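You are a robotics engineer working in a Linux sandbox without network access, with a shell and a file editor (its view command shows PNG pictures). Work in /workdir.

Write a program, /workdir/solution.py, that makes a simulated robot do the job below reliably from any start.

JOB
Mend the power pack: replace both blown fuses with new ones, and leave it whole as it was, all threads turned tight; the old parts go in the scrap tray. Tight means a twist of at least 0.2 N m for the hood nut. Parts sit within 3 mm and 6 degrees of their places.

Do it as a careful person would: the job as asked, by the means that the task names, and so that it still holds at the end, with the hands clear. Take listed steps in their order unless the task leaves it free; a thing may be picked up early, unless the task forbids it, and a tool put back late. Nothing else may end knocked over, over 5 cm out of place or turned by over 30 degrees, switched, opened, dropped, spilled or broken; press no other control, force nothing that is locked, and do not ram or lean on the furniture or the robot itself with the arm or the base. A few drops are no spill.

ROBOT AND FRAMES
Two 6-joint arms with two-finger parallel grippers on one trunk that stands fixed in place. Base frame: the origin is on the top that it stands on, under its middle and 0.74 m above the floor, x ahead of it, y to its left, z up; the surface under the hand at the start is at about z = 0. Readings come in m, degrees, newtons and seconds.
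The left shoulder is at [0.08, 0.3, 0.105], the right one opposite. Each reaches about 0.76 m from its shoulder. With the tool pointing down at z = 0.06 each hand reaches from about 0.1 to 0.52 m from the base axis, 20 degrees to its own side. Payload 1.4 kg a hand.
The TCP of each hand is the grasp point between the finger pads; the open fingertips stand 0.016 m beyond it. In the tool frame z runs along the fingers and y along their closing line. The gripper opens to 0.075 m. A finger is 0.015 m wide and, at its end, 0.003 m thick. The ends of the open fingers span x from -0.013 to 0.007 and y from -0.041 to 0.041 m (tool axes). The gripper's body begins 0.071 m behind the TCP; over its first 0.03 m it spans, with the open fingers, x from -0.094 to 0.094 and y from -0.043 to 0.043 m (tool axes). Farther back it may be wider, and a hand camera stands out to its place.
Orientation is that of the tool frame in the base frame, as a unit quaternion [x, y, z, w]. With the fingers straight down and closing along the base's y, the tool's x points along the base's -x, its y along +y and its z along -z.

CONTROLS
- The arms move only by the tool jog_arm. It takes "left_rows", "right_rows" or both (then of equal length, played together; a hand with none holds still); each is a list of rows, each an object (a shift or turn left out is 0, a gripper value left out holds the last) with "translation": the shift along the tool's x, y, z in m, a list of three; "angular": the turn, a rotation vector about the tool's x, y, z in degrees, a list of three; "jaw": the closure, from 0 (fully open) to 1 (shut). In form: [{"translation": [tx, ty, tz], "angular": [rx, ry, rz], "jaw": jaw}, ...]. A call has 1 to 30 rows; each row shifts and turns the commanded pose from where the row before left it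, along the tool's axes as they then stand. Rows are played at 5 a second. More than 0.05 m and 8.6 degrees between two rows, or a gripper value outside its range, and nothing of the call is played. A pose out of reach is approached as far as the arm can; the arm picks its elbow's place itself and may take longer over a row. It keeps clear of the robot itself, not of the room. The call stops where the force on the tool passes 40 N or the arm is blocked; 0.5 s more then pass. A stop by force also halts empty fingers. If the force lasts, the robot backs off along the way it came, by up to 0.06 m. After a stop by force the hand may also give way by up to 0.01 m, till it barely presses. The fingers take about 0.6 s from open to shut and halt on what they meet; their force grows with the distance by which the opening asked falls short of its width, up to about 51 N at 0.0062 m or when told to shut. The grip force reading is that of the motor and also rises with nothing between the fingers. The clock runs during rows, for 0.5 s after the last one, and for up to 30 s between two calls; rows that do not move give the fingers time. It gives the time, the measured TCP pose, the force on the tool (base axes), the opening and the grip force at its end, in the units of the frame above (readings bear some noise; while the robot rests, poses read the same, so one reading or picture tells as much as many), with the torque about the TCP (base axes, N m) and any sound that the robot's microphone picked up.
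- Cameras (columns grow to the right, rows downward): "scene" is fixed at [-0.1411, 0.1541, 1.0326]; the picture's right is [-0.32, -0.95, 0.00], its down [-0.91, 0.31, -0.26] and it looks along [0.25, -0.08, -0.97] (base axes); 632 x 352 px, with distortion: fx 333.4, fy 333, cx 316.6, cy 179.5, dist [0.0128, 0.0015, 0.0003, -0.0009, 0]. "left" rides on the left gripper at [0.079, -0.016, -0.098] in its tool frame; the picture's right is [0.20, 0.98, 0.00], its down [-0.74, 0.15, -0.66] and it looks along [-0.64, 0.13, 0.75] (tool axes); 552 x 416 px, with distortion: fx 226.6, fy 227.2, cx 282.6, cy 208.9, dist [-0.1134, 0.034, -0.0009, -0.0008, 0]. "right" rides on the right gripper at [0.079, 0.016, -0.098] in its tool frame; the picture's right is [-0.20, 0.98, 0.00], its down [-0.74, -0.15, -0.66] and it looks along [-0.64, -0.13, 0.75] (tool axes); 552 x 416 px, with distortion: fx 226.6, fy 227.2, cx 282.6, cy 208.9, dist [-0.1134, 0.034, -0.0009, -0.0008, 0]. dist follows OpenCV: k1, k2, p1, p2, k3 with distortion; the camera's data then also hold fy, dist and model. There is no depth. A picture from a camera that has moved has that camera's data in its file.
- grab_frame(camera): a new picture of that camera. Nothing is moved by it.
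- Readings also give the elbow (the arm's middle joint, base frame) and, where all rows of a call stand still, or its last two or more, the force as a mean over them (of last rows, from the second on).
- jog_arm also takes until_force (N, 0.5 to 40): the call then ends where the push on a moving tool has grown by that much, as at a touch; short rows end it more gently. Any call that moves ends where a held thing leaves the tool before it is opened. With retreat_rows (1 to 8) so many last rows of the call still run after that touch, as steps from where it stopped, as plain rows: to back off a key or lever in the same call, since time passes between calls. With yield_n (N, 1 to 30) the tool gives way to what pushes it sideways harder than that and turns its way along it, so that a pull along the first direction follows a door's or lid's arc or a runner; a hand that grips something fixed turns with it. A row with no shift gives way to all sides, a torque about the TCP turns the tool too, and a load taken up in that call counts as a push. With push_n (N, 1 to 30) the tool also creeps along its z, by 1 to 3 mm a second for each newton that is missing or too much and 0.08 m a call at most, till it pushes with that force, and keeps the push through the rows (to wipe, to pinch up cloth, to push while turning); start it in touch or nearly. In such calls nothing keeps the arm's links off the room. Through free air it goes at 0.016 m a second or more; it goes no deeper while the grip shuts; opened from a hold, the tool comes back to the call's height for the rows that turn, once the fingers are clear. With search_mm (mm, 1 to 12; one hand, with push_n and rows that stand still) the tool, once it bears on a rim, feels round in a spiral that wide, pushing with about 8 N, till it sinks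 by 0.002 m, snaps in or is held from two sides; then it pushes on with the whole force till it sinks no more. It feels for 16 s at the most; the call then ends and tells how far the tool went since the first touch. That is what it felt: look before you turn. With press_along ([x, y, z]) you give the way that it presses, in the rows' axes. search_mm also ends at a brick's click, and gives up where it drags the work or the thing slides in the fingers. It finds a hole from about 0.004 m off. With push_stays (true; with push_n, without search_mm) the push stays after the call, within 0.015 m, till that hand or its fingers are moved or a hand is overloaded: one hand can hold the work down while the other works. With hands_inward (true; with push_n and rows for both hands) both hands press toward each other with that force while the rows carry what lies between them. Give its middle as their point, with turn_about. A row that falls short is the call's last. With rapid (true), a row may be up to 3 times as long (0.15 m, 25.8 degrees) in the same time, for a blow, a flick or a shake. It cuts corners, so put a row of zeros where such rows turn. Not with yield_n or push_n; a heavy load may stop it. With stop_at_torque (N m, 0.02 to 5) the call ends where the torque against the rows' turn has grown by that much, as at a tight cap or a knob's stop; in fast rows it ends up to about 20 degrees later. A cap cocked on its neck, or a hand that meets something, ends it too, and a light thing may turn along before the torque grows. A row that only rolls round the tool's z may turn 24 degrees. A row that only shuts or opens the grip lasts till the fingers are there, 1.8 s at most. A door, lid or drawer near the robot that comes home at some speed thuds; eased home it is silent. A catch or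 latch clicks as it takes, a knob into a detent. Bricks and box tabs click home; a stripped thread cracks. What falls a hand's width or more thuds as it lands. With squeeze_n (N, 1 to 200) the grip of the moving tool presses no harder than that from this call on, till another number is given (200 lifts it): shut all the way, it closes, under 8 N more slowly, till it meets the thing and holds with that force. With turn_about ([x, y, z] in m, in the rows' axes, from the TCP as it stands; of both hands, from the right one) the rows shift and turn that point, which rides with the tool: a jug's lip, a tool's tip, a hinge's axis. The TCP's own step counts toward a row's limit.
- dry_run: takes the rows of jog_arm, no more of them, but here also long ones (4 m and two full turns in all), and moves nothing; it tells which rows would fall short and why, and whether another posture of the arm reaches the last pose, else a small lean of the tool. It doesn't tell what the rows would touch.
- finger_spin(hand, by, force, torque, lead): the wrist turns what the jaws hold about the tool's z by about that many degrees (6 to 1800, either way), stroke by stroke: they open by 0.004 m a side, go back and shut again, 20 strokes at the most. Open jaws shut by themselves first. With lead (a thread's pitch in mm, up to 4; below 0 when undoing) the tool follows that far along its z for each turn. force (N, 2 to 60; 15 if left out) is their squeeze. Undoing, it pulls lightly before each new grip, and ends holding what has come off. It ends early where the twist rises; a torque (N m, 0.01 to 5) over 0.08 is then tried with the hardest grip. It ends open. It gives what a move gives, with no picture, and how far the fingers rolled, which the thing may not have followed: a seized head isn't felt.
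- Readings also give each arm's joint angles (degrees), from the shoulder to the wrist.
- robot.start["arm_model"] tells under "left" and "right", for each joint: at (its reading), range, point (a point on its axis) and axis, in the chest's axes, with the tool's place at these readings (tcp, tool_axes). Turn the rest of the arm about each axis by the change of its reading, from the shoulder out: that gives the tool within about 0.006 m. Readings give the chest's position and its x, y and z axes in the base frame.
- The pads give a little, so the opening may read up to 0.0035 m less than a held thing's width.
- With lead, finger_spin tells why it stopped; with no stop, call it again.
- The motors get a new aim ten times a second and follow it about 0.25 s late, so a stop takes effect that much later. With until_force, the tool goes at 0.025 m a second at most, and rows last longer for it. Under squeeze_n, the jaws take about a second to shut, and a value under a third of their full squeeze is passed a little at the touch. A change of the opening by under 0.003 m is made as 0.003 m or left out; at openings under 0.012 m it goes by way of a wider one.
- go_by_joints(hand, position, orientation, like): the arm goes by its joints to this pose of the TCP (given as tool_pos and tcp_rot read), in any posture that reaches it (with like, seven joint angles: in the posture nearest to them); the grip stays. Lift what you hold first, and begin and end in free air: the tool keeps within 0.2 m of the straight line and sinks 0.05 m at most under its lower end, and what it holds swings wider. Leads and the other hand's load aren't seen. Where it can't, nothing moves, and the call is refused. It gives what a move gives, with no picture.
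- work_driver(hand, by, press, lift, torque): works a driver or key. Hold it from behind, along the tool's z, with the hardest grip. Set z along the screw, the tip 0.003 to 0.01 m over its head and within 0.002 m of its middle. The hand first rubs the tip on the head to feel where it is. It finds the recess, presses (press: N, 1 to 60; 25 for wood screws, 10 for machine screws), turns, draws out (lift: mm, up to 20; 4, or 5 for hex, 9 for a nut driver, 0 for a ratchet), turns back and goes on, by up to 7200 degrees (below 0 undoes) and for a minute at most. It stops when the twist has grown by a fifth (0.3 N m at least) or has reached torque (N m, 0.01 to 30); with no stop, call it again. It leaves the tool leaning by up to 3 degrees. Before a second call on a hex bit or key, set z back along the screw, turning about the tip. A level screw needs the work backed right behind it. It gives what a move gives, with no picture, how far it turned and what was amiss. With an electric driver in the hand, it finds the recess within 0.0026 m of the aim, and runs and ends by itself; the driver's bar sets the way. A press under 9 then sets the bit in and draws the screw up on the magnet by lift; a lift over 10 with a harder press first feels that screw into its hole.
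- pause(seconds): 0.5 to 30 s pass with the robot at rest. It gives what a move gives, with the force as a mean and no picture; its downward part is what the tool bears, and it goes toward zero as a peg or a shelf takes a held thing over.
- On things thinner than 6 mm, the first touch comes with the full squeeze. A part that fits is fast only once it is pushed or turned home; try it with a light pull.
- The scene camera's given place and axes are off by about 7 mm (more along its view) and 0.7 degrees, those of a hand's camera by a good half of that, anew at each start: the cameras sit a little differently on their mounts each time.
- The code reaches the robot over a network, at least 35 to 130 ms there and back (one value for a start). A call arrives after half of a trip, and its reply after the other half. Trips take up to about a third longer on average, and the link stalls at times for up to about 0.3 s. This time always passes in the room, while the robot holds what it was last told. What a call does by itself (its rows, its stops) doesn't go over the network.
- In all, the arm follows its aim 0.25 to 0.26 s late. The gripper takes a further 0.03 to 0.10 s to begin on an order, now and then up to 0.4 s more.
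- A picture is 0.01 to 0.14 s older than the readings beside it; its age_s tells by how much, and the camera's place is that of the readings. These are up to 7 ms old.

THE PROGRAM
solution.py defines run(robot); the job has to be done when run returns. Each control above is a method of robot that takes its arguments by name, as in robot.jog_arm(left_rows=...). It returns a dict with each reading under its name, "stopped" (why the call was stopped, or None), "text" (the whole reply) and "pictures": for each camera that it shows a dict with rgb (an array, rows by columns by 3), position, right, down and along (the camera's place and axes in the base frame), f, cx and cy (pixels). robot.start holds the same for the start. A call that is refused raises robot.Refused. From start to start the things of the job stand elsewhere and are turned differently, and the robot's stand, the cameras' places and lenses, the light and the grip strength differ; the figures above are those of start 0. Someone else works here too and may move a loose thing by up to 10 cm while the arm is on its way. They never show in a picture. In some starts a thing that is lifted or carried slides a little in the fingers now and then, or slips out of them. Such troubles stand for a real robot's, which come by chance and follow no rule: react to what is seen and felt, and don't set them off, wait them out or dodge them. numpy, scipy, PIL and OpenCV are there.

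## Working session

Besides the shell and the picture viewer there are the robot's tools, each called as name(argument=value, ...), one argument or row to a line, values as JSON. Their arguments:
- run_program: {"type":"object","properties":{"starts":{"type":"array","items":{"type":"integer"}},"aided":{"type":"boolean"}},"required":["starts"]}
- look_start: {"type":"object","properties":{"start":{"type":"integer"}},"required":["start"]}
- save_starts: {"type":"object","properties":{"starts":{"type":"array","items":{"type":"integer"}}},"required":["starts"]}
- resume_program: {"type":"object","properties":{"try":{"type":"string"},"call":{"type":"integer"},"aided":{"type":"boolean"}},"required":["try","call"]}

Start 0 reads:
t: 0.0
left_tool_pos: [0.3971, 0.2969, 0.1148]
left_tcp_rot: [0.0, 1.0, -0.002, -0.011]
left_force: [0.2, -0.6, -0.3]
left_ft_torque: [0.02, 0.01, -0.02]
left_grip_width: 0.0749
left_grasp_force: 0.1
left_joint angles: [0.4, 25.7, 0.0, 75.4, 80.2, 89.8, 0.4]
left_elbow: [0.1949, 0.2989, 0.343]
right_tool_pos: [0.3979, -0.2992, 0.1218]
right_tcp_rot: [0.003, 1.0, 0.002, -0.013]
right_force: [0.3, -1.0, -0.7]
right_ft_torque: [0.01, -0.02, 0.0]
right_grip_width: 0.0749
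right_grasp_force: 0.0
right_joint angles: [0.0, 26.2, 0.0, 73.3, 82.0, 89.8, 0.3]
right_elbow: [0.1961, -0.3, 0.342]
chest position: [-0.0, 0.0001, 0.105]
chest axes: [[1.0, 0.0, 0.0], [0.0, 1.0, 0.0], [0.0, 0.0, 1.0]]
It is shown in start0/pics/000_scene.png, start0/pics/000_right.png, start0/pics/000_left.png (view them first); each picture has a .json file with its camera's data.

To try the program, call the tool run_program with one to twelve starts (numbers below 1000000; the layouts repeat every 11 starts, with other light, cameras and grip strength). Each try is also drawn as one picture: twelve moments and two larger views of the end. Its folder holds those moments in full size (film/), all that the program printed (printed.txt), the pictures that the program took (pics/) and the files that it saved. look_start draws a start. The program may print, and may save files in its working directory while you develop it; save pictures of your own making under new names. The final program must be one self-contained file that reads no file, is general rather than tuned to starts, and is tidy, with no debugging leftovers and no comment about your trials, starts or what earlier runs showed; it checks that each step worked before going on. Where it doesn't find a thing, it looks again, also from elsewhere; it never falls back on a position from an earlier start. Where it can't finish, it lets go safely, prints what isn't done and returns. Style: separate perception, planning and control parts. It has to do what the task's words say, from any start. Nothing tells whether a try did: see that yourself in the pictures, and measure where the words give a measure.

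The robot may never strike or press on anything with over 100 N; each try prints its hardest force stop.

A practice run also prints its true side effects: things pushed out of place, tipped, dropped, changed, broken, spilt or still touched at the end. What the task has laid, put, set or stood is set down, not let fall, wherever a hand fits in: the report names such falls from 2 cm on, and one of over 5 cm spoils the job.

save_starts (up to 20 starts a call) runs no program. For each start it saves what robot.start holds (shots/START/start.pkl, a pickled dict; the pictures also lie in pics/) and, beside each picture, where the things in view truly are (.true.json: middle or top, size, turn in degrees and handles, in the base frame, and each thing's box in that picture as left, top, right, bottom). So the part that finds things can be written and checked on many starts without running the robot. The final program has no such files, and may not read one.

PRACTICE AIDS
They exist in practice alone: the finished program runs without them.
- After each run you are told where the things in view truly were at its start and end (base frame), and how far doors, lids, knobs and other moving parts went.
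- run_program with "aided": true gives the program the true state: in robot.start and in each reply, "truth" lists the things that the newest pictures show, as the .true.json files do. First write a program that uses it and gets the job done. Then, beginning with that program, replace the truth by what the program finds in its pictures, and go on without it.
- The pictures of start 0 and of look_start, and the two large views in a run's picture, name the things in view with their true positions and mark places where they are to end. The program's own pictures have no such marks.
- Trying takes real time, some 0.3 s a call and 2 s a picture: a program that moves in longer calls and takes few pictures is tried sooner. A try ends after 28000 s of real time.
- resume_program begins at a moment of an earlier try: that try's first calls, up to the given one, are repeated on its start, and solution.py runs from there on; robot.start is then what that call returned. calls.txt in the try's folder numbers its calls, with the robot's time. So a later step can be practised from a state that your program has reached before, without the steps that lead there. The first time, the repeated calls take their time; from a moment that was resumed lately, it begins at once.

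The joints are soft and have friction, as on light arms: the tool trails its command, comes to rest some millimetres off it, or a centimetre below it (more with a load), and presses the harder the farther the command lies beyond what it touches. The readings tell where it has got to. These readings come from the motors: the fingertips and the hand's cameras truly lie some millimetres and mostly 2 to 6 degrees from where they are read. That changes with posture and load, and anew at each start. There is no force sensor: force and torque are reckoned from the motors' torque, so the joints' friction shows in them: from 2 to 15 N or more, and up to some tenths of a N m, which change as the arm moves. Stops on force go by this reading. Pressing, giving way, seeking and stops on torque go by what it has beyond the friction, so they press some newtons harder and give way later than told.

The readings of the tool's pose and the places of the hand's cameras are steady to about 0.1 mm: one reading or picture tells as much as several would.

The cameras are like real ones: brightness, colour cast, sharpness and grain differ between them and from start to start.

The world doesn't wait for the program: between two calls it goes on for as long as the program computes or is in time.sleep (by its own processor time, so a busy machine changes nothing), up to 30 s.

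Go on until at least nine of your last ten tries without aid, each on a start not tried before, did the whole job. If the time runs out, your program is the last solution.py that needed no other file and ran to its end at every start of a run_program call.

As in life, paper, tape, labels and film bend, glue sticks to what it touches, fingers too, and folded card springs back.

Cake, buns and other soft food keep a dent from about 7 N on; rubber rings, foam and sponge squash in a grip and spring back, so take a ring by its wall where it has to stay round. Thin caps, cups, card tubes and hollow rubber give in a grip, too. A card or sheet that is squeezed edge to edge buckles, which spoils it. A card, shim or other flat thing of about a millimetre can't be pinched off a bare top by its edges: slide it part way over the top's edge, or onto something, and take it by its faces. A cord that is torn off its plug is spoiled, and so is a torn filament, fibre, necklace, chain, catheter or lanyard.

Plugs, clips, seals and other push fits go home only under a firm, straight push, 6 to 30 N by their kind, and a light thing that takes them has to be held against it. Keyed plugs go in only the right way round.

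```bash
cd /workdir; ls -laR . | head -50; cat start0/pics/*.json; nproc; python3 -c "import cv2, scipy, numpy; print(cv2.__version__, scipy.__version__, numpy.__version__)"; python3 --version
```

```text
.:
total 16
drwxr-xr-x  4 agent agent 4096 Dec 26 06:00 .
drwxr-xr-x 22 root  root  4096 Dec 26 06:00 ..
drwxr-xr-x  2 agent agent 4096 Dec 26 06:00 pics
drwxr-xr-x  3 agent agent 4096 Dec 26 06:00 start0

./pics:
total 8
drwxr-xr-x 2 agent agent 4096 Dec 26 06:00 .
drwxr-xr-x 4 agent agent 4096 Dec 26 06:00 ..

./start0:
total 12
drwxr-xr-x 3 agent agent 4096 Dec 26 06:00 .
drwxr-xr-x 4 agent agent 4096 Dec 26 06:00 ..
drwxr-xr-x 2 agent agent 4096 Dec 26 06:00 pics

./start0/pics:
total 896
drwxr-xr-x 2 agent agent   4096 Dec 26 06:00 .
drwxr-xr-x 3 agent agent   4096 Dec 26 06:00 ..
-rw-r--r-- 1 agent agent    275 Jan  1  1970 000_left.json
-rw-r--r-- 1 agent agent 282384 Jan  1  1970 000_left.png
-rw-r--r-- 1 agent agent    280 Jan  1  1970 000_right.json
-rw-r--r-- 1 agent agent 251905 Jan  1  1970 000_right.png
-rw-r--r-- 1 agent agent    278 Jan  1  1970 000_scene.json
-rw-r--r-- 1 agent agent 357113 Jan  1  1970 000_scene.png
{"position": [0.3214, 0.2811, 0.2154], "right": [-0.2042, 0.979, 0.0025], "down": [0.7531, 0.1554, 0.6392], "along": [0.6255, 0.1324, -0.769], "f": 226.6, "cx": 282.6, "cy": 208.9, "fy": 227.2, "dist": [-0.1134, 0.034, -0.0009, -0.0008, 0], "model": "radial", "age_s": 0.035}{"position": [0.3219, -0.2826, 0.2214], "right": [0.2083, 0.9781, -0.0005], "down": [0.7538, -0.1602, 0.6372], "along": [0.6232, -0.1331, -0.7706], "f": 226.6, "cx": 282.6, "cy": 208.9, "fy": 227.2, "dist": [-0.1134, 0.034, -0.0009, -0.0008, 0], "model": "radial", "age_s": 0.019}{"position": [-0.1411, 0.1541, 1.0326], "right": [-0.3211, -0.9471, 0.0], "down": [-0.9147,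 0.3101, -0.2593], "along": [0.2456, -0.0832, -0.9658], "f": 333.4, "cx": 316.6, "cy": 179.5, "fy": 333.0, "dist": [0.0128, 0.0015, 0.0003, -0.0009, 0], "model": "radial", "age_s": 0.034}2
4.12.0 1.16.1 2.3.5
Python 3.13.15
```

View /workdir/start0/pics/000_scene.png

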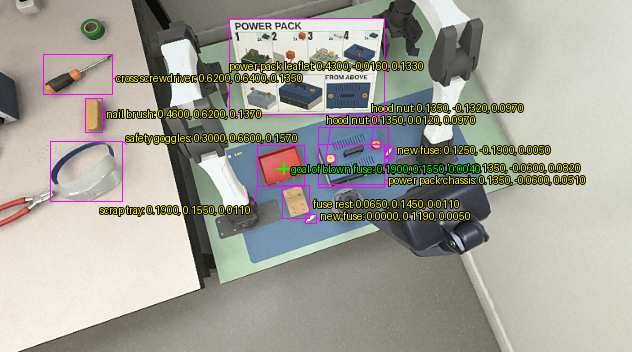

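View /workdir/start0/pics/000_right.png

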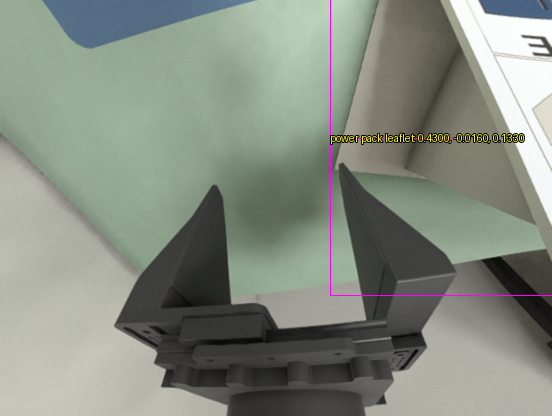

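View /workdir/start0/pics/000_left.png

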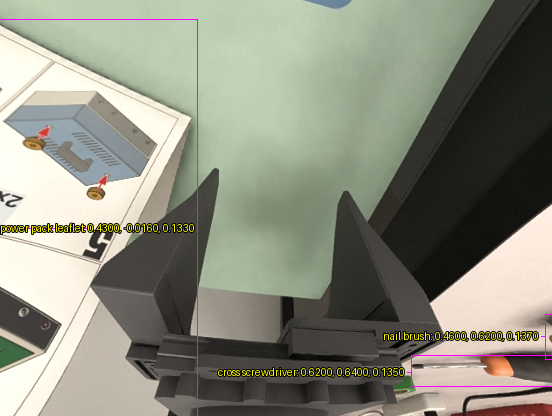

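save_starts(
  starts=[0,1,2,3,4,5,6,7,8,9,10],
)

```text
shots/0: start.pkl, pics/000_scene.true.json, pics/000_right.true.json, pics/000_left.true.json
shots/1: start.pkl, pics/000_scene.true.json, pics/000_right.true.json, pics/000_left.true.json
shots/2: start.pkl, pics/000_scene.true.json, pics/000_right.true.json, pics/000_left.true.json
shots/3: start.pkl, pics/000_scene.true.json, pics/000_right.true.json, pics/000_left.true.json
shots/4: start.pkl, pics/000_scene.true.json, pics/000_right.true.json, pics/000_left.true.json
shots/5: start.pkl, pics/000_scene.true.json, pics/000_right.true.json, pics/000_left.true.json
shots/6: start.pkl, pics/000_scene.true.json, pics/000_right.true.json, pics/000_left.true.json
shots/7: start.pkl, pics/000_scene.true.json, pics/000_right.true.json, pics/000_left.true.json
shots/8: start.pkl, pics/000_scene.true.json, pics/000_right.true.json, pics/000_left.true.json
shots/9: start.pkl, pics/000_scene.true.json, pics/000_right.true.json, pics/000_left.true.json
shots/10: start.pkl, pics/000_scene.true.json, pics/000_right.true.json, pics/000_left.true.json
```

look_start(
  start=1,
)

```text
t: 0.0
left_tool_pos: [0.3975, 0.2971, 0.1197]
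left_tcp_rot: [0.0, 1.0, -0.002, -0.011]
left_force: [0.7, -0.3, 0.0]
left_ft_torque: [-0.05, -0.01, 0.05]
left_grip_width: 0.0749
left_grasp_force: 0.1
left_joint angles: [0.4, 25.9, 0.0, 74.2, 81.3, 89.8, 0.4]
left_elbow: [0.1949, 0.2989, 0.3431]
right_tool_pos: [0.2371, -0.4612, 0.1262]
right_tcp_rot: [0.003, 1.0, 0.008, -0.008]
right_force: [0.1, 0.3, -0.1]
right_ft_torque: [-0.03, -0.01, 0.01]
right_grip_width: 0.0749
right_grasp_force: 0.0
right_joint angles: [-36.2, 1.5, 0.0, 103.0, 76.8, 89.8, -35.9]
right_elbow: [0.082, -0.3159, 0.369]
chest position: [-0.0002, -0.0002, 0.105]
chest axes: [[1.0, 0.0, 0.0], [0.0, 1.0, 0.0], [0.0, 0.0, 1.0]]
pictures: runs/002_start1/pics/000_scene.png, runs/002_start1/pics/000_right.png, runs/002_start1/pics/000_left.png
```

```bash
cd /workdir; cat shots/0/pics/000_scene.true.json; echo; python3 -c "
import pickle
s=pickle.load(open('shots/0/start.pkl','rb'))
for k,v in s.items():
    if k=='pictures':
        for c,p in v.items():
            print(c,{a:(b if a!='rgb' else b.shape) for a,b in p.items()})
    else: print(k,v)
"; ls -R shots/0 runs
```

```text
{"time_s": 0.0, "things": [{"name": "power pack hood", "centre": [0.135, -0.06, 0.082], "size": [0.18, 0.12, 0.072], "yaw": -90.0, "tilt": 0, "foot_top_z": [0.046, 0.118], "box": [318, 127, 388, 184]}, {"name": "new fuse", "centre": [0.0, 0.119, 0.005], "size": [0.038, 0.01, 0.01], "yaw": -70.0, "tilt": 0, "foot_top_z": [0.0, 0.01], "box": [305, 214, 316, 223]}, {"name": "new fuse", "centre": [0.125, -0.19, 0.005], "size": [0.038, 0.01, 0.01], "yaw": 124.0, "tilt": 0, "foot_top_z": [0.0, 0.01], "box": [385, 147, 393, 158]}, {"name": "hood nut", "centre": [0.135, 0.012, 0.097], "size": [0.026, 0.026, 0.014], "yaw": -90.0, "tilt": 0, "foot_top_z": [0.09, 0.104], "box": [326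, 154, 335, 164]}, {"name": "hood nut", "centre": [0.135, -0.132, 0.097], "size": [0.026, 0.026, 0.014], "yaw": -90.0, "tilt": 0, "foot_top_z": [0.09, 0.104], "box": [371, 140, 380, 149]}, {"name": "scrap tray", "top": [0.19, 0.155, 0.004], "size": [0.116, 0.086], "yaw": -90.0}, {"name": "scrap tray", "centre": [0.19, 0.155, 0.011], "size": [0.13, 0.1, 0.022], "yaw": -90.0, "tilt": 0, "foot_top_z": [0.0, 0.022], "box": [257, 145, 304, 186]}, {"name": "power pack leaflet", "centre": [0.43, -0.016, 0.133], "size": [0.42, 0.193, 0.265], "yaw": -107.0, "tilt": 0, "foot_top_z": [0.0, 0.265], "box": [229, 18, 384, 114]}, {"name": "nail brush", "centre": [0.46, 0.62, 0.137], "size": [0.095, 0.036, 0.034], "yaw": -10.0, "tilt": 0, "foot_top_z": [0.12, 0.154], "box": [85, 98, 102, 132]}, {"name": "power pack chassis", "centre": [0.135, -0.06, 0.051], "size": [0.18, 0.12, 0.101], "yaw": -90.0, "tilt": 0, "foot_top_z": [0.0, 0.101], "box": [318, 144, 384, 187]}, {"name": "safety goggles", "centre": [0.3, 0.66, 0.157], "size": [0.164, 0.159, 0.076], "yaw": -75.0, "tilt": 1, "foot_top_z": [0.119, 0.196], "box": [50, 141, 122, 201]}, {"name": "fuse rest", "centre": [0.065, 0.145, 0.011], "size": [0.06, 0.09, 0.022], "yaw": -90.0, "tilt": 0, "foot_top_z": [0.0, 0.022], "box": [282, 185, 309, 218]}, {"name": "cross screwdriver", "centre": [0.62, 0.64, 0.135], "size": [0.204, 0.034, 0.031], "yaw": -70.0, "tilt": 0, "foot_top_z": [0.12, 0.151], "handles": [[0.601, 0.693, 0.135]], "box": [43, 54, 112, 94]}]}
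stopped None
text t: 0.0
left_tool_pos: [0.3971, 0.2969, 0.1148]
left_tcp_rot: [0.0, 1.0, -0.002, -0.011]
left_force: [0.2, -0.6, -0.3]
left_ft_torque: [0.02, 0.01, -0.02]
left_grip_width: 0.0749
left_grasp_force: 0.1
left_joint angles: [0.4, 25.7, 0.0, 75.4, 80.2, 89.8, 0.4]
left_elbow: [0.1949, 0.2989, 0.343]
right_tool_pos: [0.3979, -0.2992, 0.1218]
right_tcp_rot: [0.003, 1.0, 0.002, -0.013]
right_force: [0.3, -1.0, -0.7]
right_ft_torque: [0.01, -0.02, 0.0]
right_grip_width: 0.0749
right_grasp_force: 0.0
right_joint angles: [0.0, 26.2, 0.0, 73.3, 82.0, 89.8, 0.3]
right_elbow: [0.1961, -0.3, 0.342]
chest position: [-0.0, 0.0001, 0.105]
chest axes: [[1.0, 0.0, 0.0], [0.0, 1.0, 0.0], [0.0, 0.0, 1.0]]
t 0.0
left_tool_pos [0.3971, 0.2969, 0.1148]
left_tcp_rot [0.0, 1.0, -0.002, -0.011]
left_force [0.2, -0.6, -0.3]
left_ft_torque [0.02, 0.01, -0.02]
left_grip_width 0.0749
left_grasp_force 0.1
left_joint angles [0.4, 25.7, 0.0, 75.4, 80.2, 89.8, 0.4]
left_elbow [0.1949, 0.2989, 0.343]
right_tool_pos [0.3979, -0.2992, 0.1218]
right_tcp_rot [0.003, 1.0, 0.002, -0.013]
right_force [0.3, -1.0, -0.7]
right_ft_torque [0.01, -0.02, 0.0]
right_grip_width 0.0749
right_grasp_force 0.0
right_joint angles [0.0, 26.2, 0.0, 73.3, 82.0, 89.8, 0.3]
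right_elbow [0.1961, -0.3, 0.342]
chest position [-0.0, 0.0001, 0.105]
chest axes [[1.0, 0.0, 0.0], [0.0, 1.0, 0.0], [0.0, 0.0, 1.0]]
scene {'position': array([-0.1411,  0.1541,  1.0326]), 'right': array([-0.3211, -0.9471,  0.    ]), 'down': array([-0.9147,  0.3101, -0.2593]), 'along': array([ 0.2456, -0.0832, -0.9658]), 'f': 333.4, 'cx': 316.6, 'cy': 179.5, 'fy': 333.0, 'dist': array([ 0.0128,  0.0015,  0.0003, -0.0009,  0.    ]), 'model': 'radial', 'age_s': 0.034, 'rgb': (352, 632, 3)}
right {'position': array([ 0.3219, -0.2826,  0.2214]), 'right': array([ 2.083e-01,  9.781e-01, -5.000e-04]), 'down': array([ 0.7538, -0.1602,  0.6372]), 'along': array([ 0.6232, -0.1331, -0.7706]), 'f': 226.6, 'cx': 282.6, 'cy': 208.9, 'fy': 227.2, 'dist': array([-0.1134,  0.034 , -0.0009, -0.0008,  0.    ]), 'model': 'radial', 'age_s': 0.019, 'rgb': (416, 552, 3)}
left {'position': array([0.3214, 0.2811, 0.2154]), 'right': array([-0.2042,  0.979 ,  0.0025]), 'down': array([0.7531, 0.1554, 0.6392]), 'along': array([ 0.6255,  0.1324, -0.769 ]), 'f': 226.6, 'cx': 282.6, 'cy': 208.9, 'fy': 227.2, 'dist': array([-0.1134,  0.034 , -0.0009, -0.0008,  0.    ]), 'model': 'radial', 'age_s': 0.035, 'rgb': (416, 552, 3)}
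arm_model {'left': {'at': [0.38, 25.74, 0.0, 75.43, 80.15, 89.79, 0.42], 'range': [[-148.0, 173.0], [-88.0, 118.0], [0.0, 0.0], [2.0, 175.0], [-88.0, 88.0], [2.0, 178.0], [-118.0, 118.0]], 'point': [[0.06, 0.3, -0.0409], [0.08, 0.2998, 0.0], [0.08, 0.2998, 0.0], [0.1946, 0.2991, 0.2378], [0.4466, 0.2974, 0.2492], [0.4844, 0.2972, 0.1743], [0.4441, 0.2973, 0.14]], 'axis': [[0.0, 0.0, -1.0], [0.0066, 1.0, 0.0], [0.0, 0.0, 0.0], [0.0066, 1.0, 0.0], [0.0066, 1.0, 0.0], [0.9997, -0.0066, -0.0231], [0.0231, 0.0035, 0.9997]], 'slides': [False, False, False, False, False, False, False], 'tcp': [0.3971, 0.2968, 0.01], 'tool_axes': [[-0.9997, -0.0007, 0.0231], [-0.0007, 1.0, -0.0035], [-0.0231, -0.0035, -0.9997]]}, 'right': {'at': [-0.01, 26.18, 0.0, 73.26, 82.03, 89.83, 0.35], 'range': [[-148.0, 173.0], [-88.0, 118.0], [0.0, 0.0], [2.0, 175.0], [-88.0, 88.0], [2.0, 178.0], [-118.0, 118.0]], 'point': [[0.06, -0.3, -0.0409], [0.08, -0.3, 0.0], [0.08, -0.3, 0.0], [0.1965, -0.3, 0.237], [0.448, -0.3001, 0.256], [0.4856, -0.3001, 0.181], [0.4452, -0.3, 0.1467]], 'axis': [[0.0, 0.0, 1.0], [0.0002, 1.0, 0.0], [0.0, 0.0, 0.0], [0.0002, 1.0, 0.0], [0.0002, 1.0, 0.0], [-0.9997, 0.0002, 0.0255], [-0.0255, 0.0031, -0.9997]], 'slides': [False, False, False, False, False, False, False], 'tcp': [0.3979, -0.2993, 0.0169], 'tool_axes': [[-0.9997, 0.0063, 0.0255], [0.0064, 1.0, 0.0029], [-0.0255, 0.0031, -0.9997]]}}
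runs:
002_start1

runs/002_start1:
pics

runs/002_start1/pics:
000_left.json
000_left.png
000_right.json
000_right.png
000_scene.json
000_scene.png

shots/0:
pics
start.pkl

shots/0/pics:
000_left.json
000_left.png
000_left.true.json
000_right.json
000_right.png
000_right.true.json
000_scene.json
000_scene.png
000_scene.true.json
```

```bash
cd /workdir; mkdir -p tmp; python3 -c "
import pickle,cv2,numpy as np
ims=[]
for i in range(11):
    s=pickle.load(open(f'shots/{i}/start.pkl','rb'))
    im=s['pictures']['scene']['rgb'][:,:,::-1].copy()
    print(im.shape)
    im=cv2.resize(im,(632,352))
    cv2.putText(im,str(i),(5,25),0,1,(0,0,255),2)
    ims.append(im)
ims.append(np.zeros_like(ims[0]))
cv2.imwrite('tmp/all.png',np.vstack([np.hstack(ims[i:i+3]) for i in range(0,12,3)]))
s=pickle.load(open(f'shots/0/start.pkl','rb'))
im=s['pictures']['scene']['rgb'][:,:,::-1].copy()
cv2.imwrite('tmp/s0.png',cv2.resize(im[10:240,210:430],None,fx=5,fy=5,interpolation=cv2.INTER_CUBIC))
"
```

```text
(352, 632, 3)
(352, 632, 3)
(352, 632, 3)
(352, 632, 3)
(352, 632, 3)
(352, 632, 3)
(352, 632, 3)
(352, 632, 3)
(352, 632, 3)
(352, 632, 3)
(352, 632, 3)
```

View /workdir/tmp/all.png

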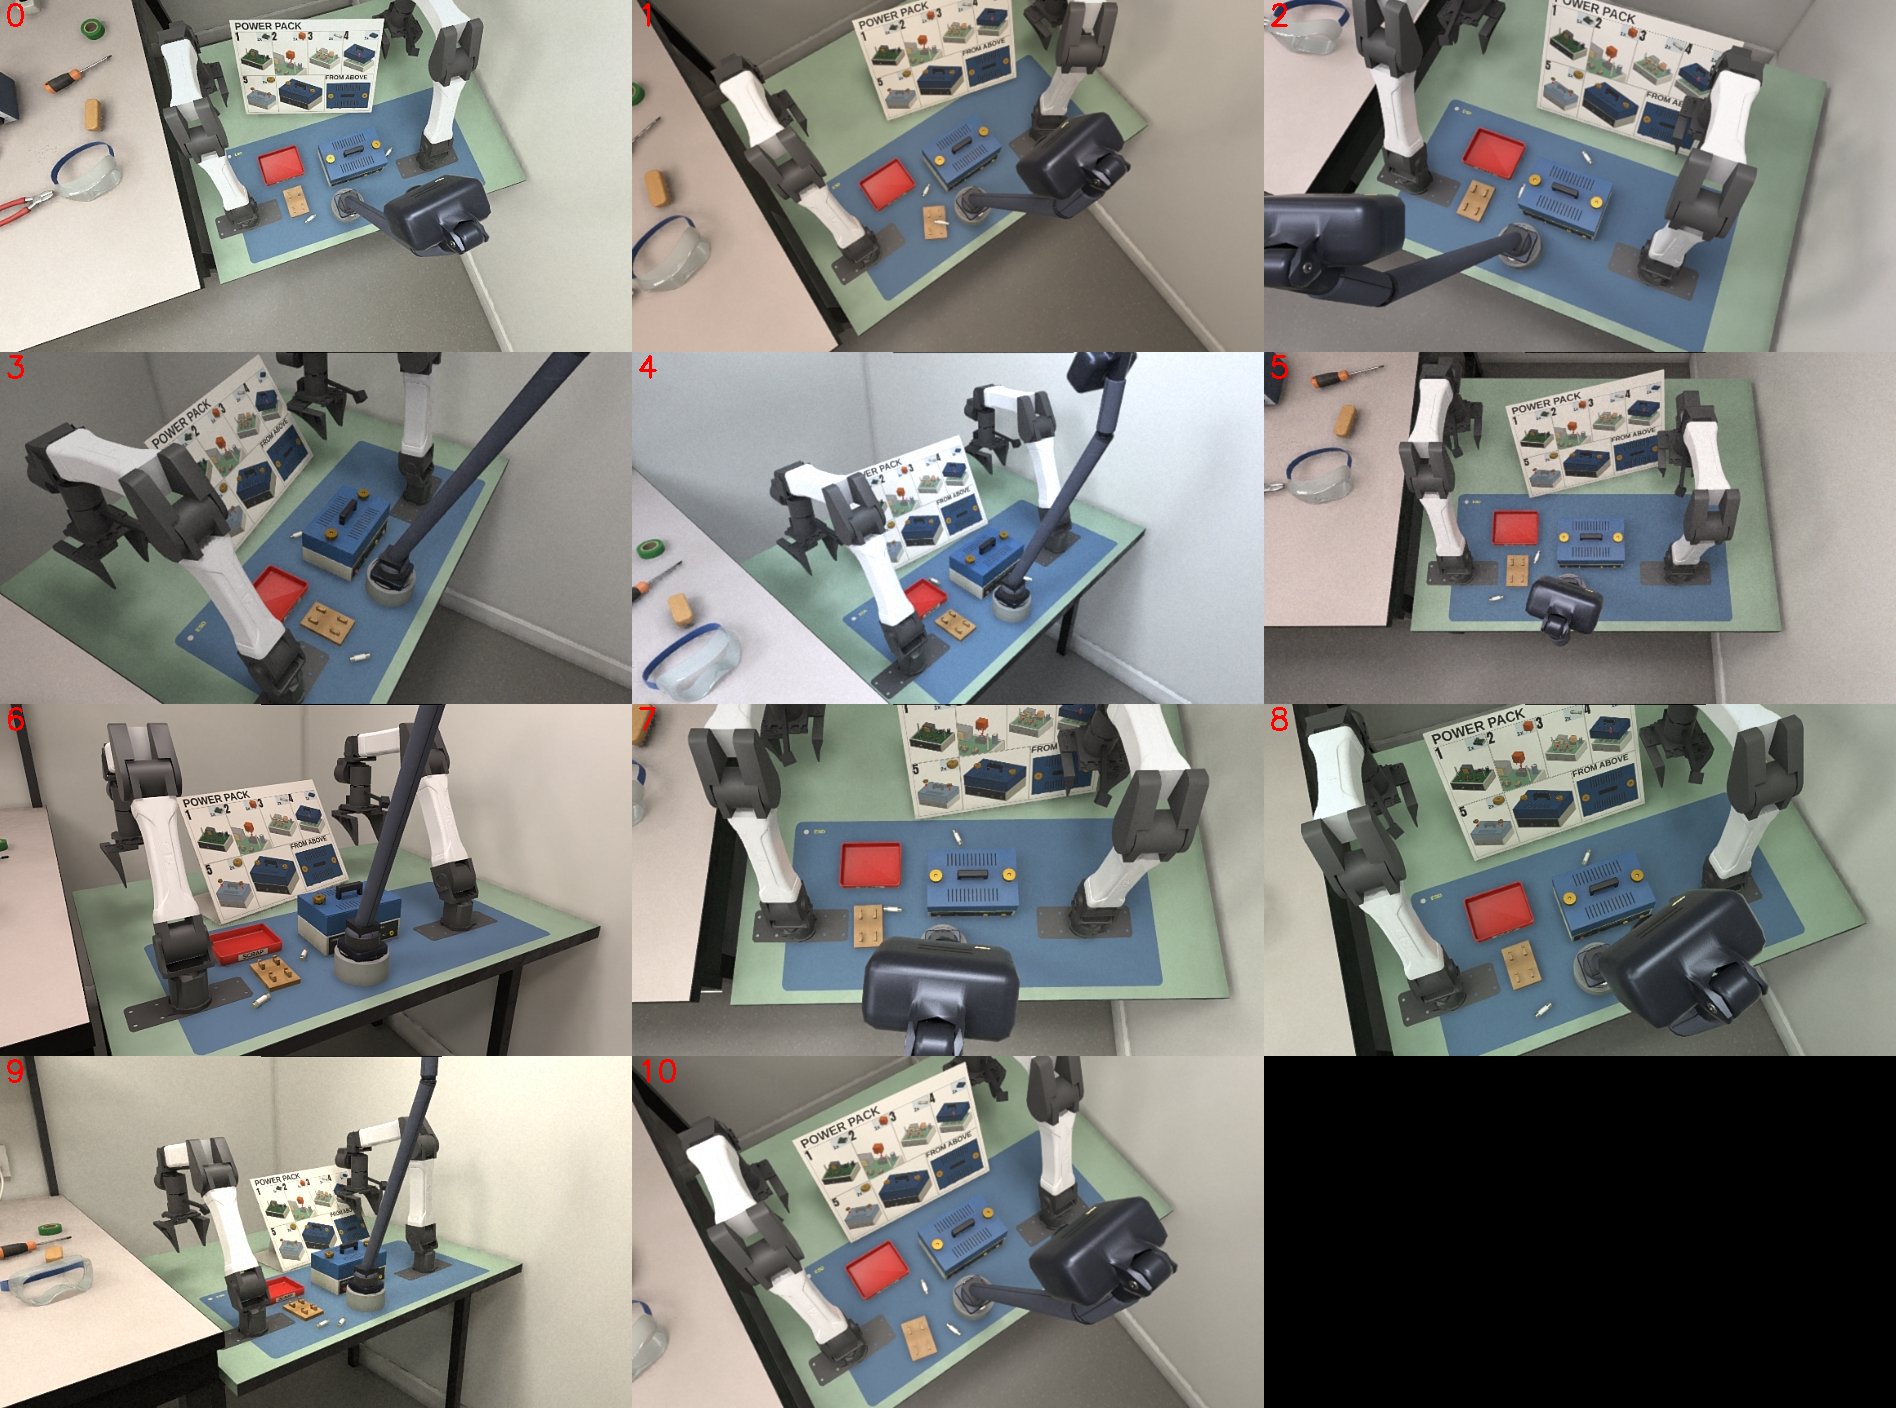

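View /workdir/tmp/s0.png

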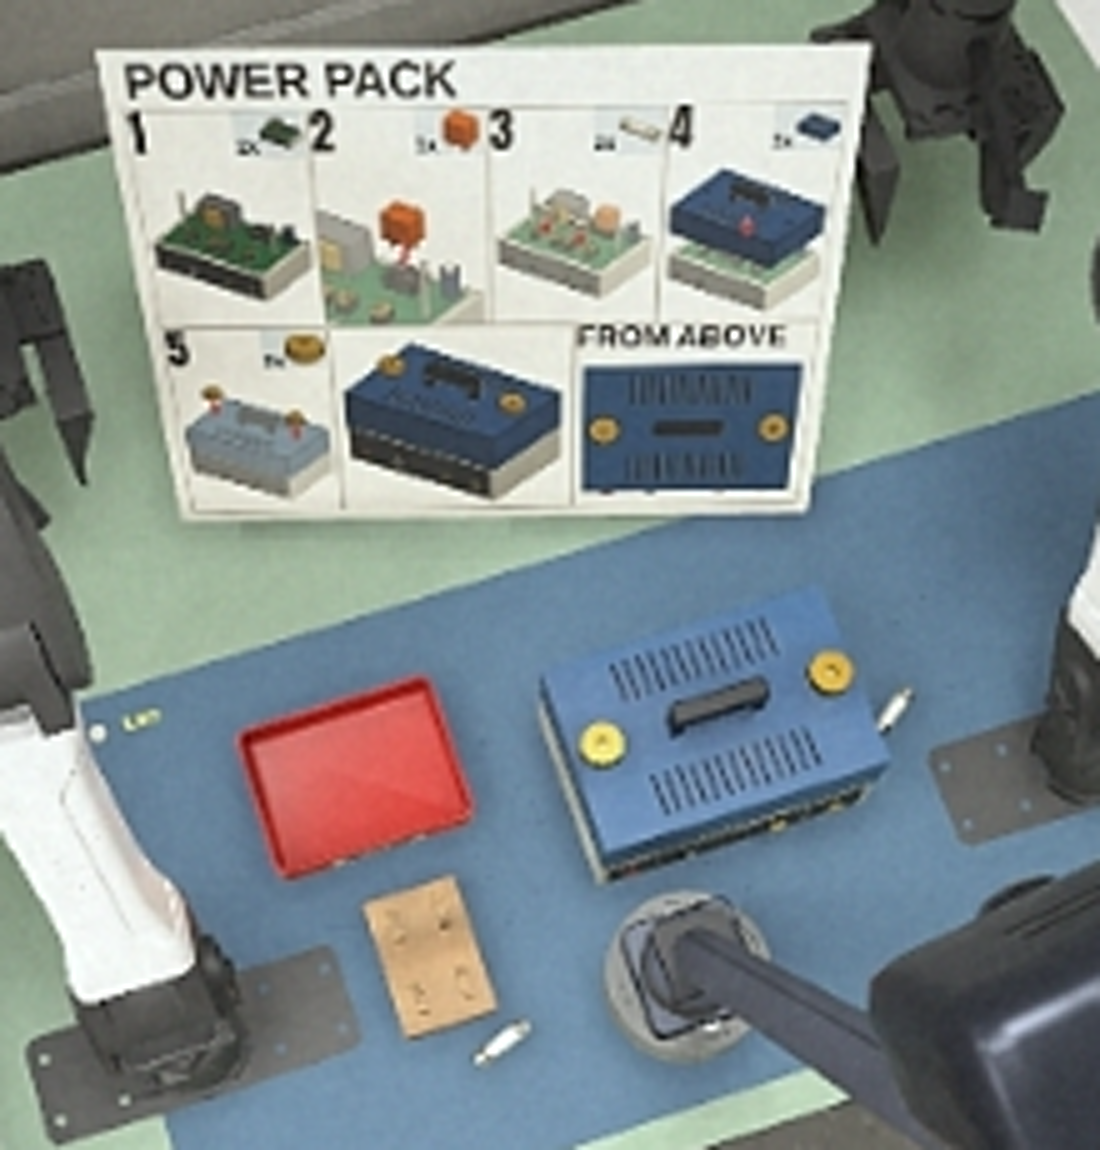

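```bash
cd /workdir; python3 -c "
import json,pickle
for i in range(11):
    t=json.load(open(f'shots/{i}/pics/000_scene.true.json'))
    s=pickle.load(open(f'shots/{i}/start.pkl','rb'))
    print(i, s['left_tool_pos'], s['right_tool_pos'], s['pictures']['scene']['position'])
    for o in sorted(t['things'],key=lambda o:o['name']):
        if 'centre' in o and any(k in o['name'] for k in ['pack','fuse','nut','tray']): print('   ',o['name'],o['centre'],o['size'],o['yaw'])
    print('    other:',[(o['name'],o.get('centre')) for o in t['things'] if not any(k in o['name'] for k in ['pack','fuse','nut','tray'])])
"
```

```text
0 [0.3971, 0.2969, 0.1148] [0.3979, -0.2992, 0.1218] [-0.1411  0.1541  1.0326]
    fuse rest [0.065, 0.145, 0.011] [0.06, 0.09, 0.022] -90.0
    hood nut [0.135, 0.012, 0.097] [0.026, 0.026, 0.014] -90.0
    hood nut [0.135, -0.132, 0.097] [0.026, 0.026, 0.014] -90.0
    new fuse [0.0, 0.119, 0.005] [0.038, 0.01, 0.01] -70.0
    new fuse [0.125, -0.19, 0.005] [0.038, 0.01, 0.01] 124.0
    power pack chassis [0.135, -0.06, 0.051] [0.18, 0.12, 0.101] -90.0
    power pack hood [0.135, -0.06, 0.082] [0.18, 0.12, 0.072] -90.0
    power pack leaflet [0.43, -0.016, 0.133] [0.42, 0.193, 0.265] -107.0
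    scrap tray [0.19, 0.155, 0.011] [0.13, 0.1, 0.022] -90.0
    other: [('nail brush', [0.46, 0.62, 0.137]), ('safety goggles', [0.3, 0.66, 0.157]), ('cross screwdriver', [0.62, 0.64, 0.135])]
1 [0.3975, 0.2971, 0.1197] [0.2371, -0.4612, 0.1262] [-0.1719  0.1879  1.054 ]
    fuse rest [0.025, 0.108, 0.011] [0.06, 0.09, 0.022] -120.0
    hood nut [0.135, 0.012, 0.097] [0.026, 0.026, 0.014] -90.0
    hood nut [0.135, -0.132, 0.097] [0.026, 0.026, 0.014] -90.0
    new fuse [0.013, 0.094, 0.015] [0.038, 0.01, 0.01] 46.0
    new fuse [0.114, 0.076, 0.005] [0.038, 0.01, 0.01] -61.0
    power pack chassis [0.135, -0.06, 0.051] [0.18, 0.12, 0.101] -90.0
    power pack hood [0.135, -0.06, 0.082] [0.18, 0.12, 0.072] -90.0
    power pack leaflet [0.4, -0.181, 0.133] [0.42, 0.193, 0.265] -105.0
    scrap tray [0.19, 0.155, 0.011] [0.13, 0.1, 0.022] -90.0
    other: [('nail brush', [0.46, 0.62, 0.137]), ('safety goggles', [0.3, 0.66, 0.157]), ('cross screwdriver', [0.62, 0.64, 0.135])]
2 [0.3982, 0.2975, 0.1188] [0.306, -0.2974, 0.1256] [-0.1327 -0.1945  0.977 ]
    fuse rest [0.065, 0.145, 0.011] [0.06, 0.09, 0.022] -90.0
    hood nut [0.135, 0.012, 0.097] [0.026, 0.026, 0.014] -90.0
    hood nut [0.135, -0.132, 0.097] [0.026, 0.026, 0.014] -90.0
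    new fuse [0.126, 0.053, 0.005] [0.038, 0.01, 0.01] 0.0
    new fuse [0.265, -0.063, 0.005] [0.038, 0.01, 0.01] -125.0
    power pack chassis [0.135, -0.06, 0.051] [0.18, 0.12, 0.101] -90.0
    power pack hood [0.135, -0.06, 0.082] [0.18, 0.12, 0.072] -90.0
    power pack leaflet [0.451, -0.097, 0.133] [0.42, 0.193, 0.265] -89.0
    scrap tray [0.19, 0.155, 0.011] [0.13, 0.1, 0.022] -90.0
    other: [('nail brush', [0.46, 0.62, 0.137]), ('safety goggles', [0.3, 0.66, 0.157]), ('cross screwdriver', [0.62, 0.64, 0.135])]
3 [0.398, 0.2979, 0.1237] [0.3066, -0.2971, 0.1252] [-0.1647  0.5644  0.7541]
    fuse rest [0.065, 0.145, 0.011] [0.06, 0.09, 0.022] -90.0
    hood nut [0.135, 0.012, 0.097] [0.026, 0.026, 0.014] -90.0
    hood nut [0.135, -0.132, 0.097] [0.026, 0.026, 0.014] -90.0
    new fuse [0.245, -0.027, 0.005] [0.038, 0.01, 0.01] -121.0
    new fuse [-0.022, 0.178, 0.005] [0.038, 0.01, 0.01] -136.0
    power pack chassis [0.135, -0.06, 0.051] [0.18, 0.12, 0.101] -90.0
    power pack hood [0.135, -0.06, 0.082] [0.18, 0.12, 0.072] -90.0
    power pack leaflet [0.449, -0.09, 0.133] [0.42, 0.193, 0.265] -85.0
    scrap tray [0.19, 0.155, 0.011] [0.13, 0.1, 0.022] -90.0
    other: [('nail brush', [0.46, 0.62, 0.137]), ('cross screwdriver', [0.62, 0.64, 0.135])]
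4 [0.3969, 0.2969, 0.1137] [0.3794, -0.4077, 0.1203] [-0.4956  0.7414  0.9096]
    fuse rest [0.065, 0.145, 0.011] [0.06, 0.09, 0.022] -90.0
    hood nut [0.135, 0.012, 0.097] [0.026, 0.026, 0.014] -90.0
    hood nut [0.135, -0.132, 0.097] [0.026, 0.026, 0.014] -90.0
    new fuse [0.218, 0.065, 0.005] [0.038, 0.01, 0.01] -172.0
    new fuse [0.039, -0.117, 0.005] [0.038, 0.01, 0.01] -156.0
    power pack chassis [0.135, -0.06, 0.051] [0.18, 0.12, 0.101] -90.0
    power pack hood [0.135, -0.06, 0.082] [0.18, 0.12, 0.072] -90.0
    power pack leaflet [0.411, -0.056, 0.133] [0.42, 0.193, 0.265] -98.0
    scrap tray [0.19, 0.155, 0.011] [0.13, 0.1, 0.022] -90.0
    other: [('nail brush', [0.46, 0.62, 0.137]), ('safety goggles', [0.3, 0.66, 0.157]), ('cross screwdriver', [0.62, 0.64, 0.135])]
5 [0.3983, 0.2968, 0.1164] [0.3082, -0.2978, 0.1302] [-0.2362 -0.0361  1.3309]
    fuse rest [0.065, 0.145, 0.011] [0.06, 0.09, 0.022] -90.0
    hood nut [0.135, 0.012, 0.097] [0.026, 0.026, 0.014] -90.0
    hood nut [0.135, -0.132, 0.097] [0.026, 0.026, 0.014] -90.0
    new fuse [0.105, 0.092, 0.005] [0.038, 0.01, 0.01] 162.0
    new fuse [-0.012, 0.201, 0.005] [0.038, 0.01, 0.01] 103.0
    power pack chassis [0.135, -0.06, 0.051] [0.18, 0.12, 0.101] -90.0
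    power pack hood [0.135, -0.06, 0.082] [0.18, 0.12, 0.072] -90.0
    power pack leaflet [0.433, -0.06, 0.133] [0.42, 0.193, 0.265] -75.0
    scrap tray [0.19, 0.155, 0.011] [0.13, 0.1, 0.022] -90.0
    other: [('nail brush', [0.46, 0.62, 0.137]), ('safety goggles', [0.3, 0.66, 0.157]), ('cross screwdriver', [0.62, 0.64, 0.135])]
6 [0.3964, 0.297, 0.1136] [0.3984, -0.2968, 0.1201] [-0.629   0.4522  0.4669]
    fuse rest [0.065, 0.145, 0.011] [0.06, 0.09, 0.022] -90.0
    hood nut [0.135, 0.012, 0.097] [0.026, 0.026, 0.014] -90.0
    new fuse [0.0, 0.2, 0.005] [0.038, 0.01, 0.01] 114.0
    new fuse [0.1, 0.066, 0.005] [0.038, 0.01, 0.01] 141.0
    power pack chassis [0.135, -0.06, 0.051] [0.18, 0.12, 0.101] -90.0
    power pack hood [0.135, -0.06, 0.082] [0.18, 0.12, 0.072] -90.0
    power pack leaflet [0.454, -0.019, 0.133] [0.42, 0.193, 0.265] -76.0
    scrap tray [0.19, 0.155, 0.011] [0.13, 0.1, 0.022] -90.0
    other: [('nail brush', [0.46, 0.62, 0.137]), ('cross screwdriver', [0.62, 0.64, 0.135])]
7 [0.3984, 0.2972, 0.1157] [0.307, -0.2973, 0.1254] [-0.1507 -0.0073  0.9932]
    fuse rest [0.056, 0.157, 0.011] [0.06, 0.09, 0.022] -88.0
    hood nut [0.135, 0.012, 0.097] [0.026, 0.026, 0.014] -90.0
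    hood nut [0.135, -0.132, 0.097] [0.026, 0.026, 0.014] -90.0
    new fuse [0.255, -0.035, 0.005] [0.038, 0.01, 0.01] 23.0
    new fuse [0.092, 0.106, 0.005] [0.038, 0.01, 0.01] 86.0
    power pack chassis [0.135, -0.06, 0.051] [0.18, 0.12, 0.101] -90.0
    power pack hood [0.135, -0.06, 0.082] [0.18, 0.12, 0.072] -90.0
    power pack leaflet [0.428, -0.133, 0.133] [0.42, 0.193, 0.265] -81.0
    scrap tray [0.19, 0.155, 0.011] [0.13, 0.1, 0.022] -90.0
    other: [('nail brush', [0.46, 0.62, 0.137]), ('safety goggles', [0.3, 0.66, 0.157]), ('cross screwdriver', [0.62, 0.64, 0.135])]
8 [0.3975, 0.2969, 0.1181] [0.3072, -0.2973, 0.1247] [-0.1738  0.1058  0.9787]
    fuse rest [0.065, 0.145, 0.011] [0.06, 0.09, 0.022] -90.0
    hood nut [0.135, 0.012, 0.097] [0.026, 0.026, 0.014] -90.0
    hood nut [0.135, -0.132, 0.097] [0.026, 0.026, 0.014] -90.0
    new fuse [0.249, -0.067, 0.005] [0.038, 0.01, 0.01] 140.0
    new fuse [-0.037, 0.131, 0.005] [0.038, 0.01, 0.01] -71.0
    power pack chassis [0.135, -0.06, 0.051] [0.18, 0.12, 0.101] -90.0
    power pack hood [0.135, -0.06, 0.082] [0.18, 0.12, 0.072] -90.0
    power pack leaflet [0.427, -0.035, 0.133] [0.42, 0.193, 0.265] -89.0
    scrap tray [0.19, 0.155, 0.011] [0.13, 0.1, 0.022] -90.0
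    other: [('nail brush', [0.46, 0.62, 0.137]), ('cross screwdriver', [0.62, 0.64, 0.135])]
9 [0.3983, 0.2967, 0.1189] [0.3061, -0.2973, 0.1256] [-0.8009  0.7783  0.546 ]
    fuse rest [0.063, 0.155, 0.011] [0.06, 0.09, 0.022] -86.0
    hood nut [0.135, 0.012, 0.097] [0.026, 0.026, 0.014] -90.0
    hood nut [0.135, -0.132, 0.097] [0.026, 0.026, 0.014] -90.0
    new fuse [-0.024, 0.161, 0.005] [0.038, 0.01, 0.01] 96.0
    new fuse [-0.045, 0.121, 0.005] [0.038, 0.01, 0.01] -61.0
    power pack chassis [0.135, -0.06, 0.051] [0.18, 0.12, 0.101] -90.0
    power pack hood [0.135, -0.06, 0.082] [0.18, 0.12, 0.072] -90.0
    power pack leaflet [0.416, -0.146, 0.133] [0.42, 0.193, 0.265] -85.0
    scrap tray [0.19, 0.155, 0.011] [0.13, 0.1, 0.022] -90.0
    other: [('nail brush', [0.46, 0.62, 0.137]), ('safety goggles', [0.3, 0.66, 0.157]), ('cross screwdriver', [0.62, 0.64, 0.135])]
10 [0.3975, 0.297, 0.1236] [0.3955, -0.2985, 0.1287] [-0.1433  0.1734  0.986 ]
    fuse rest [-0.006, 0.159, 0.011] [0.06, 0.09, 0.022] -104.0
    hood nut [0.135, 0.012, 0.097] [0.026, 0.026, 0.014] -90.0
    hood nut [0.135, -0.132, 0.097] [0.026, 0.026, 0.014] -90.0
    new fuse [0.09, 0.081, 0.005] [0.038, 0.01, 0.01] 167.0
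    new fuse [-0.034, 0.08, 0.005] [0.038, 0.01, 0.01] -161.0
    power pack chassis [0.135, -0.06, 0.051] [0.18, 0.12, 0.101] -90.0
    power pack hood [0.135, -0.06, 0.082] [0.18, 0.12, 0.072] -90.0
    power pack leaflet [0.375, -0.04, 0.133] [0.42, 0.193, 0.265] -93.0
    scrap tray [0.19, 0.155, 0.011] [0.13, 0.1, 0.022] -90.0
    other: [('nail brush', [0.46, 0.62, 0.137]), ('safety goggles', [0.3, 0.66, 0.157]), ('cross screwdriver', [0.62, 0.64, 0.135])]
```

```bash
cd /workdir; cat > solution.py <<'EOF'
import numpy as np, time, os, sys
from scipy.spatial.transform import Rotation as Rot

def down(yaw):
    """tool x points along -(cos yaw, sin yaw)"""
    c,s=np.cos(np.radians(yaw)),np.sin(np.radians(yaw))
    return np.array([[-c,-s,0],[-s,c,0],[0,0,-1.]])

def show(r,h):
    print('  t',r['t'],r[h+'_tool_pos'],r[h+'_tcp_rot'],'F',r[h+'_force'],r[h+'_joint angles'],r['stopped'],list(r.get('pictures',{})))

def run(robot):
    print(os.getcwd(), os.listdir('.'), sys.version)
    print([a for a in dir(robot) if not a.startswith('_')])
    st=robot.start
    print(st.keys())
    cmd={h:(np.array(st[h+'_tool_pos']),Rot.from_quat(st[h+'_tcp_rot']).as_matrix()) for h in ('left','right')}
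    def move(h,p,R,step=0.03,ang=7,**kw):
        p0,R0=cmd[h]; p=np.array(p,float)
        rv=Rot.from_matrix(R0.T@R).as_rotvec()
        n=int(max(1,np.ceil(np.linalg.norm(p-p0)/step),np.ceil(np.degrees(np.linalg.norm(rv))/ang)))
        rows=[];Rc=R0
        for i in range(n):
            rows.append({'translation':(Rc.T@(p-p0)/n).tolist(),'angular':np.degrees(rv/n).tolist()})
            Rc=Rc@Rot.from_rotvec(rv/n).as_matrix()
        t=time.time()
        r=robot.jog_arm(**{h+'_rows':rows},**kw)
        cmd[h]=(p,R)
        print('move',h,p,'real',time.time()-t); show(r,h)
        return r
    r=move('left',[0.30,0.28,0.22],down(-20)); print(r['text']); print(r.keys())
    r=move('left',[0.20,0.12,0.22],down(-70))
    t=time.time(); r=robot.grab_frame(camera='left'); print(time.time()-t, r['text'], r.keys())
    r=move('left',[0.135,0.012,0.20],down(-80))
    r=robot.grab_frame(camera='left')
    r=move('left',[0.135,0.012,0.15],down(-80))
    r=robot.grab_frame(camera='left')
    r=robot.grab_frame(camera='scene')
    r=robot.pause(seconds=1); print(r['text'])
    print(robot.dry_run(left_rows=[{'translation':[0,0,0.04]}]))
    r=move('left',[0.135,0.012,0.22],down(-80))
    Rl=down(0)@Rot.from_euler('y',0,degrees=True).as_matrix()
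    r=move('left',[0.25,0.05,0.25],down(-10))
    r=robot.grab_frame(camera='left')
    r=move('left',[0.2,0.2,0.25],down(-40))
    r=move('right',[0.28,-0.26,0.22],down(20))
    r=move('right',[0.135,-0.132,0.2],down(80))
    r=robot.grab_frame(camera='right')
    r=robot.grab_frame(camera='scene')
EOF
```

```text
(no output)
```

run_program(
  starts=[0],
  aided=true,
)

```text
start 0: the program ran to its end; ended at 17 s after 18 calls; force stops 0; side effects: none; picture: runs/003_start0/film.png
truly, at the start (base frame, m): power pack hood middle [0.135, -0.06, 0.082], turned -90.0 degrees; new fuse middle [0.0, 0.119, 0.005], turned -70.0 degrees; new fuse middle [0.125, -0.19, 0.005], turned 124.0 degrees; hood nut middle [0.135, 0.012, 0.097], turned -90.0 degrees; hood nut middle [0.135, -0.132, 0.097], turned -90.0 degrees; scrap tray top [0.19, 0.155, 0.004], turned -90.0 degrees; scrap tray middle [0.19, 0.155, 0.011], turned -90.0 degrees; power pack leaflet middle [0.43, -0.016, 0.133], turned -107.0 degrees; nail brush middle [0.46, 0.62, 0.137], turned -10.0 degrees; power pack chassis middle [0.135, -0.06, 0.051], turned -90.0 degrees; safety goggles middle [0.3, 0.66, 0.157], turned -75.0 degrees; fuse rest middle [0.065, 0.145, 0.011], turned -90.0 degrees; cross screwdriver middle [0.62, 0.64, 0.135], turned -70.0 degrees
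truly, at the end (base frame, m): power pack hood middle [0.135, -0.06, 0.082], turned -90.0 degrees; new fuse middle [0.0, 0.119, 0.005], turned -70.0 degrees; new fuse middle [0.125, -0.19, 0.005], turned 124.0 degrees; hood nut middle [0.135, 0.012, 0.097], turned -90.0 degrees; hood nut middle [0.135, -0.132, 0.097], turned -90.0 degrees; scrap tray top [0.178, 0.187, 0.004], turned -81.0 degrees; power pack leaflet middle [0.406, 0.04, 0.133], turned -172.0 degrees; power pack chassis middle [0.135, -0.06, 0.051], turned -90.0 degrees; scrap tray middle [0.178, 0.187, 0.011], turned -81.0 degrees; fuse rest middle [0.065, 0.145, 0.011], turned -90.0 degrees
oint angles: [0.0, 26.2, 0.0, 73.3, 82.0, 89.8, 0.3]
right_elbow: [0.1961, -0.3, 0.342]
chest position: [-0.0, 0.0001, 0.105]
chest axes: [[1.0, 0.0, 0.0], [0.0, 1.0, 0.0], [0.0, 0.0, 1.0]]
{'stopped': None, 'text': 'every row is in reach', 'every row is in reach': '', 'truth': [{'name': 'power pack hood', 'centre': [0.135, -0.06, 0.082], 'size': [0.18, 0.12, 0.072], 'yaw': -90.0, 'tilt': 0, 'foot_top_z': [0.046, 0.118]}, {'name': 'new fuse', 'centre': [0.0, 0.119, 0.005], 'size': [0.038, 0.01, 0.01], 'yaw': -70.0, 'tilt': 0, 'foot_top_z': [0.0, 0.01]}, {'name': 'new fuse', 'centre': [0.125, -0.19, 0.005], 'size': [0.038, 0.01, 0.01], 'yaw': 124.0, 'tilt': 0, 'foot_top_z': [0.0, 0.01]}, {'name': 'hood nut', 'centre': [0.135, 0.012, 0.097], 'size': [0.026, 0.026, 0.014], 'yaw': -90.0, 'tilt': 0, 'foot_top_z': [0.09, 0.104]}, {'name': 'hood nut', 'centre': [0.135, -0.132, 0.097], 'size': [0.026, 0.026, 0.014], 'yaw': -90.0, 'tilt': 0, 'foot_top_z': [0.09, 0.104]}, {'name': 'power pack chassis', 'centre': [0.135, -0.06, 0.051], 'size': [0.18, 0.12, 0.101], 'yaw': -90.0, 'tilt': 0, 'foot_top_z': [0.0, 0.101]}, {'name':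 'scrap tray', 'centre': [0.19, 0.155, 0.011], 'size': [0.13, 0.1, 0.022], 'yaw': -90.0, 'tilt': 0, 'foot_top_z': [0.0, 0.022]}, {'name': 'power pack leaflet', 'centre': [0.43, -0.016, 0.133], 'size': [0.42, 0.193, 0.265], 'yaw': -107.0, 'tilt': 0, 'foot_top_z': [0.0, 0.265]}, {'name': 'fuse rest', 'centre': [0.065, 0.145, 0.011], 'size': [0.06, 0.09, 0.022], 'yaw': -90.0, 'tilt': 0, 'foot_top_z': [0.0, 0.022]}], 'pictures': {}}
move left [0.135 0.012 0.22 ] real 2.002685070037842
  t 9.7 [0.2251, -0.0031, 0.1497] [0.579, 0.816, -0.005, -0.002] F [-1.9, 4.1, -2.8] [62.2, 27.3, 0.0, 64.9, 87.6, 89.4, -8.5] None []
move left [0.25 0.05 0.25] real 1.1493253707885742
  t 10.7 [0.2407, 0.0053, 0.1502] [0.502, 0.865, -0.005, 0.001] F [-0.3, 0.1, -0.3] [58.5, 27.3, 0.0, 64.8, 87.6, 89.6, -1.8] None []
move left [0.2  0.2  0.25] real 1.8935298919677734
  t 12.6 [0.3243, 0.1398, 0.1486] [0.706, 0.708, -0.004, 0.0] F [1.1, -1.3, 0.9] [37.5, 14.0, 0.0, 83.4, 82.7, 89.6, -52.3] None []
move right [ 0.28 -0.26  0.22] real 2.689730405807495
  t 14.1 [0.3385, -0.2802, 0.1695] [-0.085, 0.996, -0.002, -0.006] F [0.9, -0.5, -0.2] [4.9, 12.6, 0.0, 80.5, 87.5, 90.2, -4.8] None []
move right [ 0.135 -0.132  0.2  ] real 3.7318027019500732
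  t 16.5 [0.2154, -0.1285, 0.1528] [-0.574, 0.819, 0.0, 0.0] F [0.5, -1.9, -1.0] [51.3, 0.3, 0.0, 97.9, 81.7, 90.0, -18.7] None []
```

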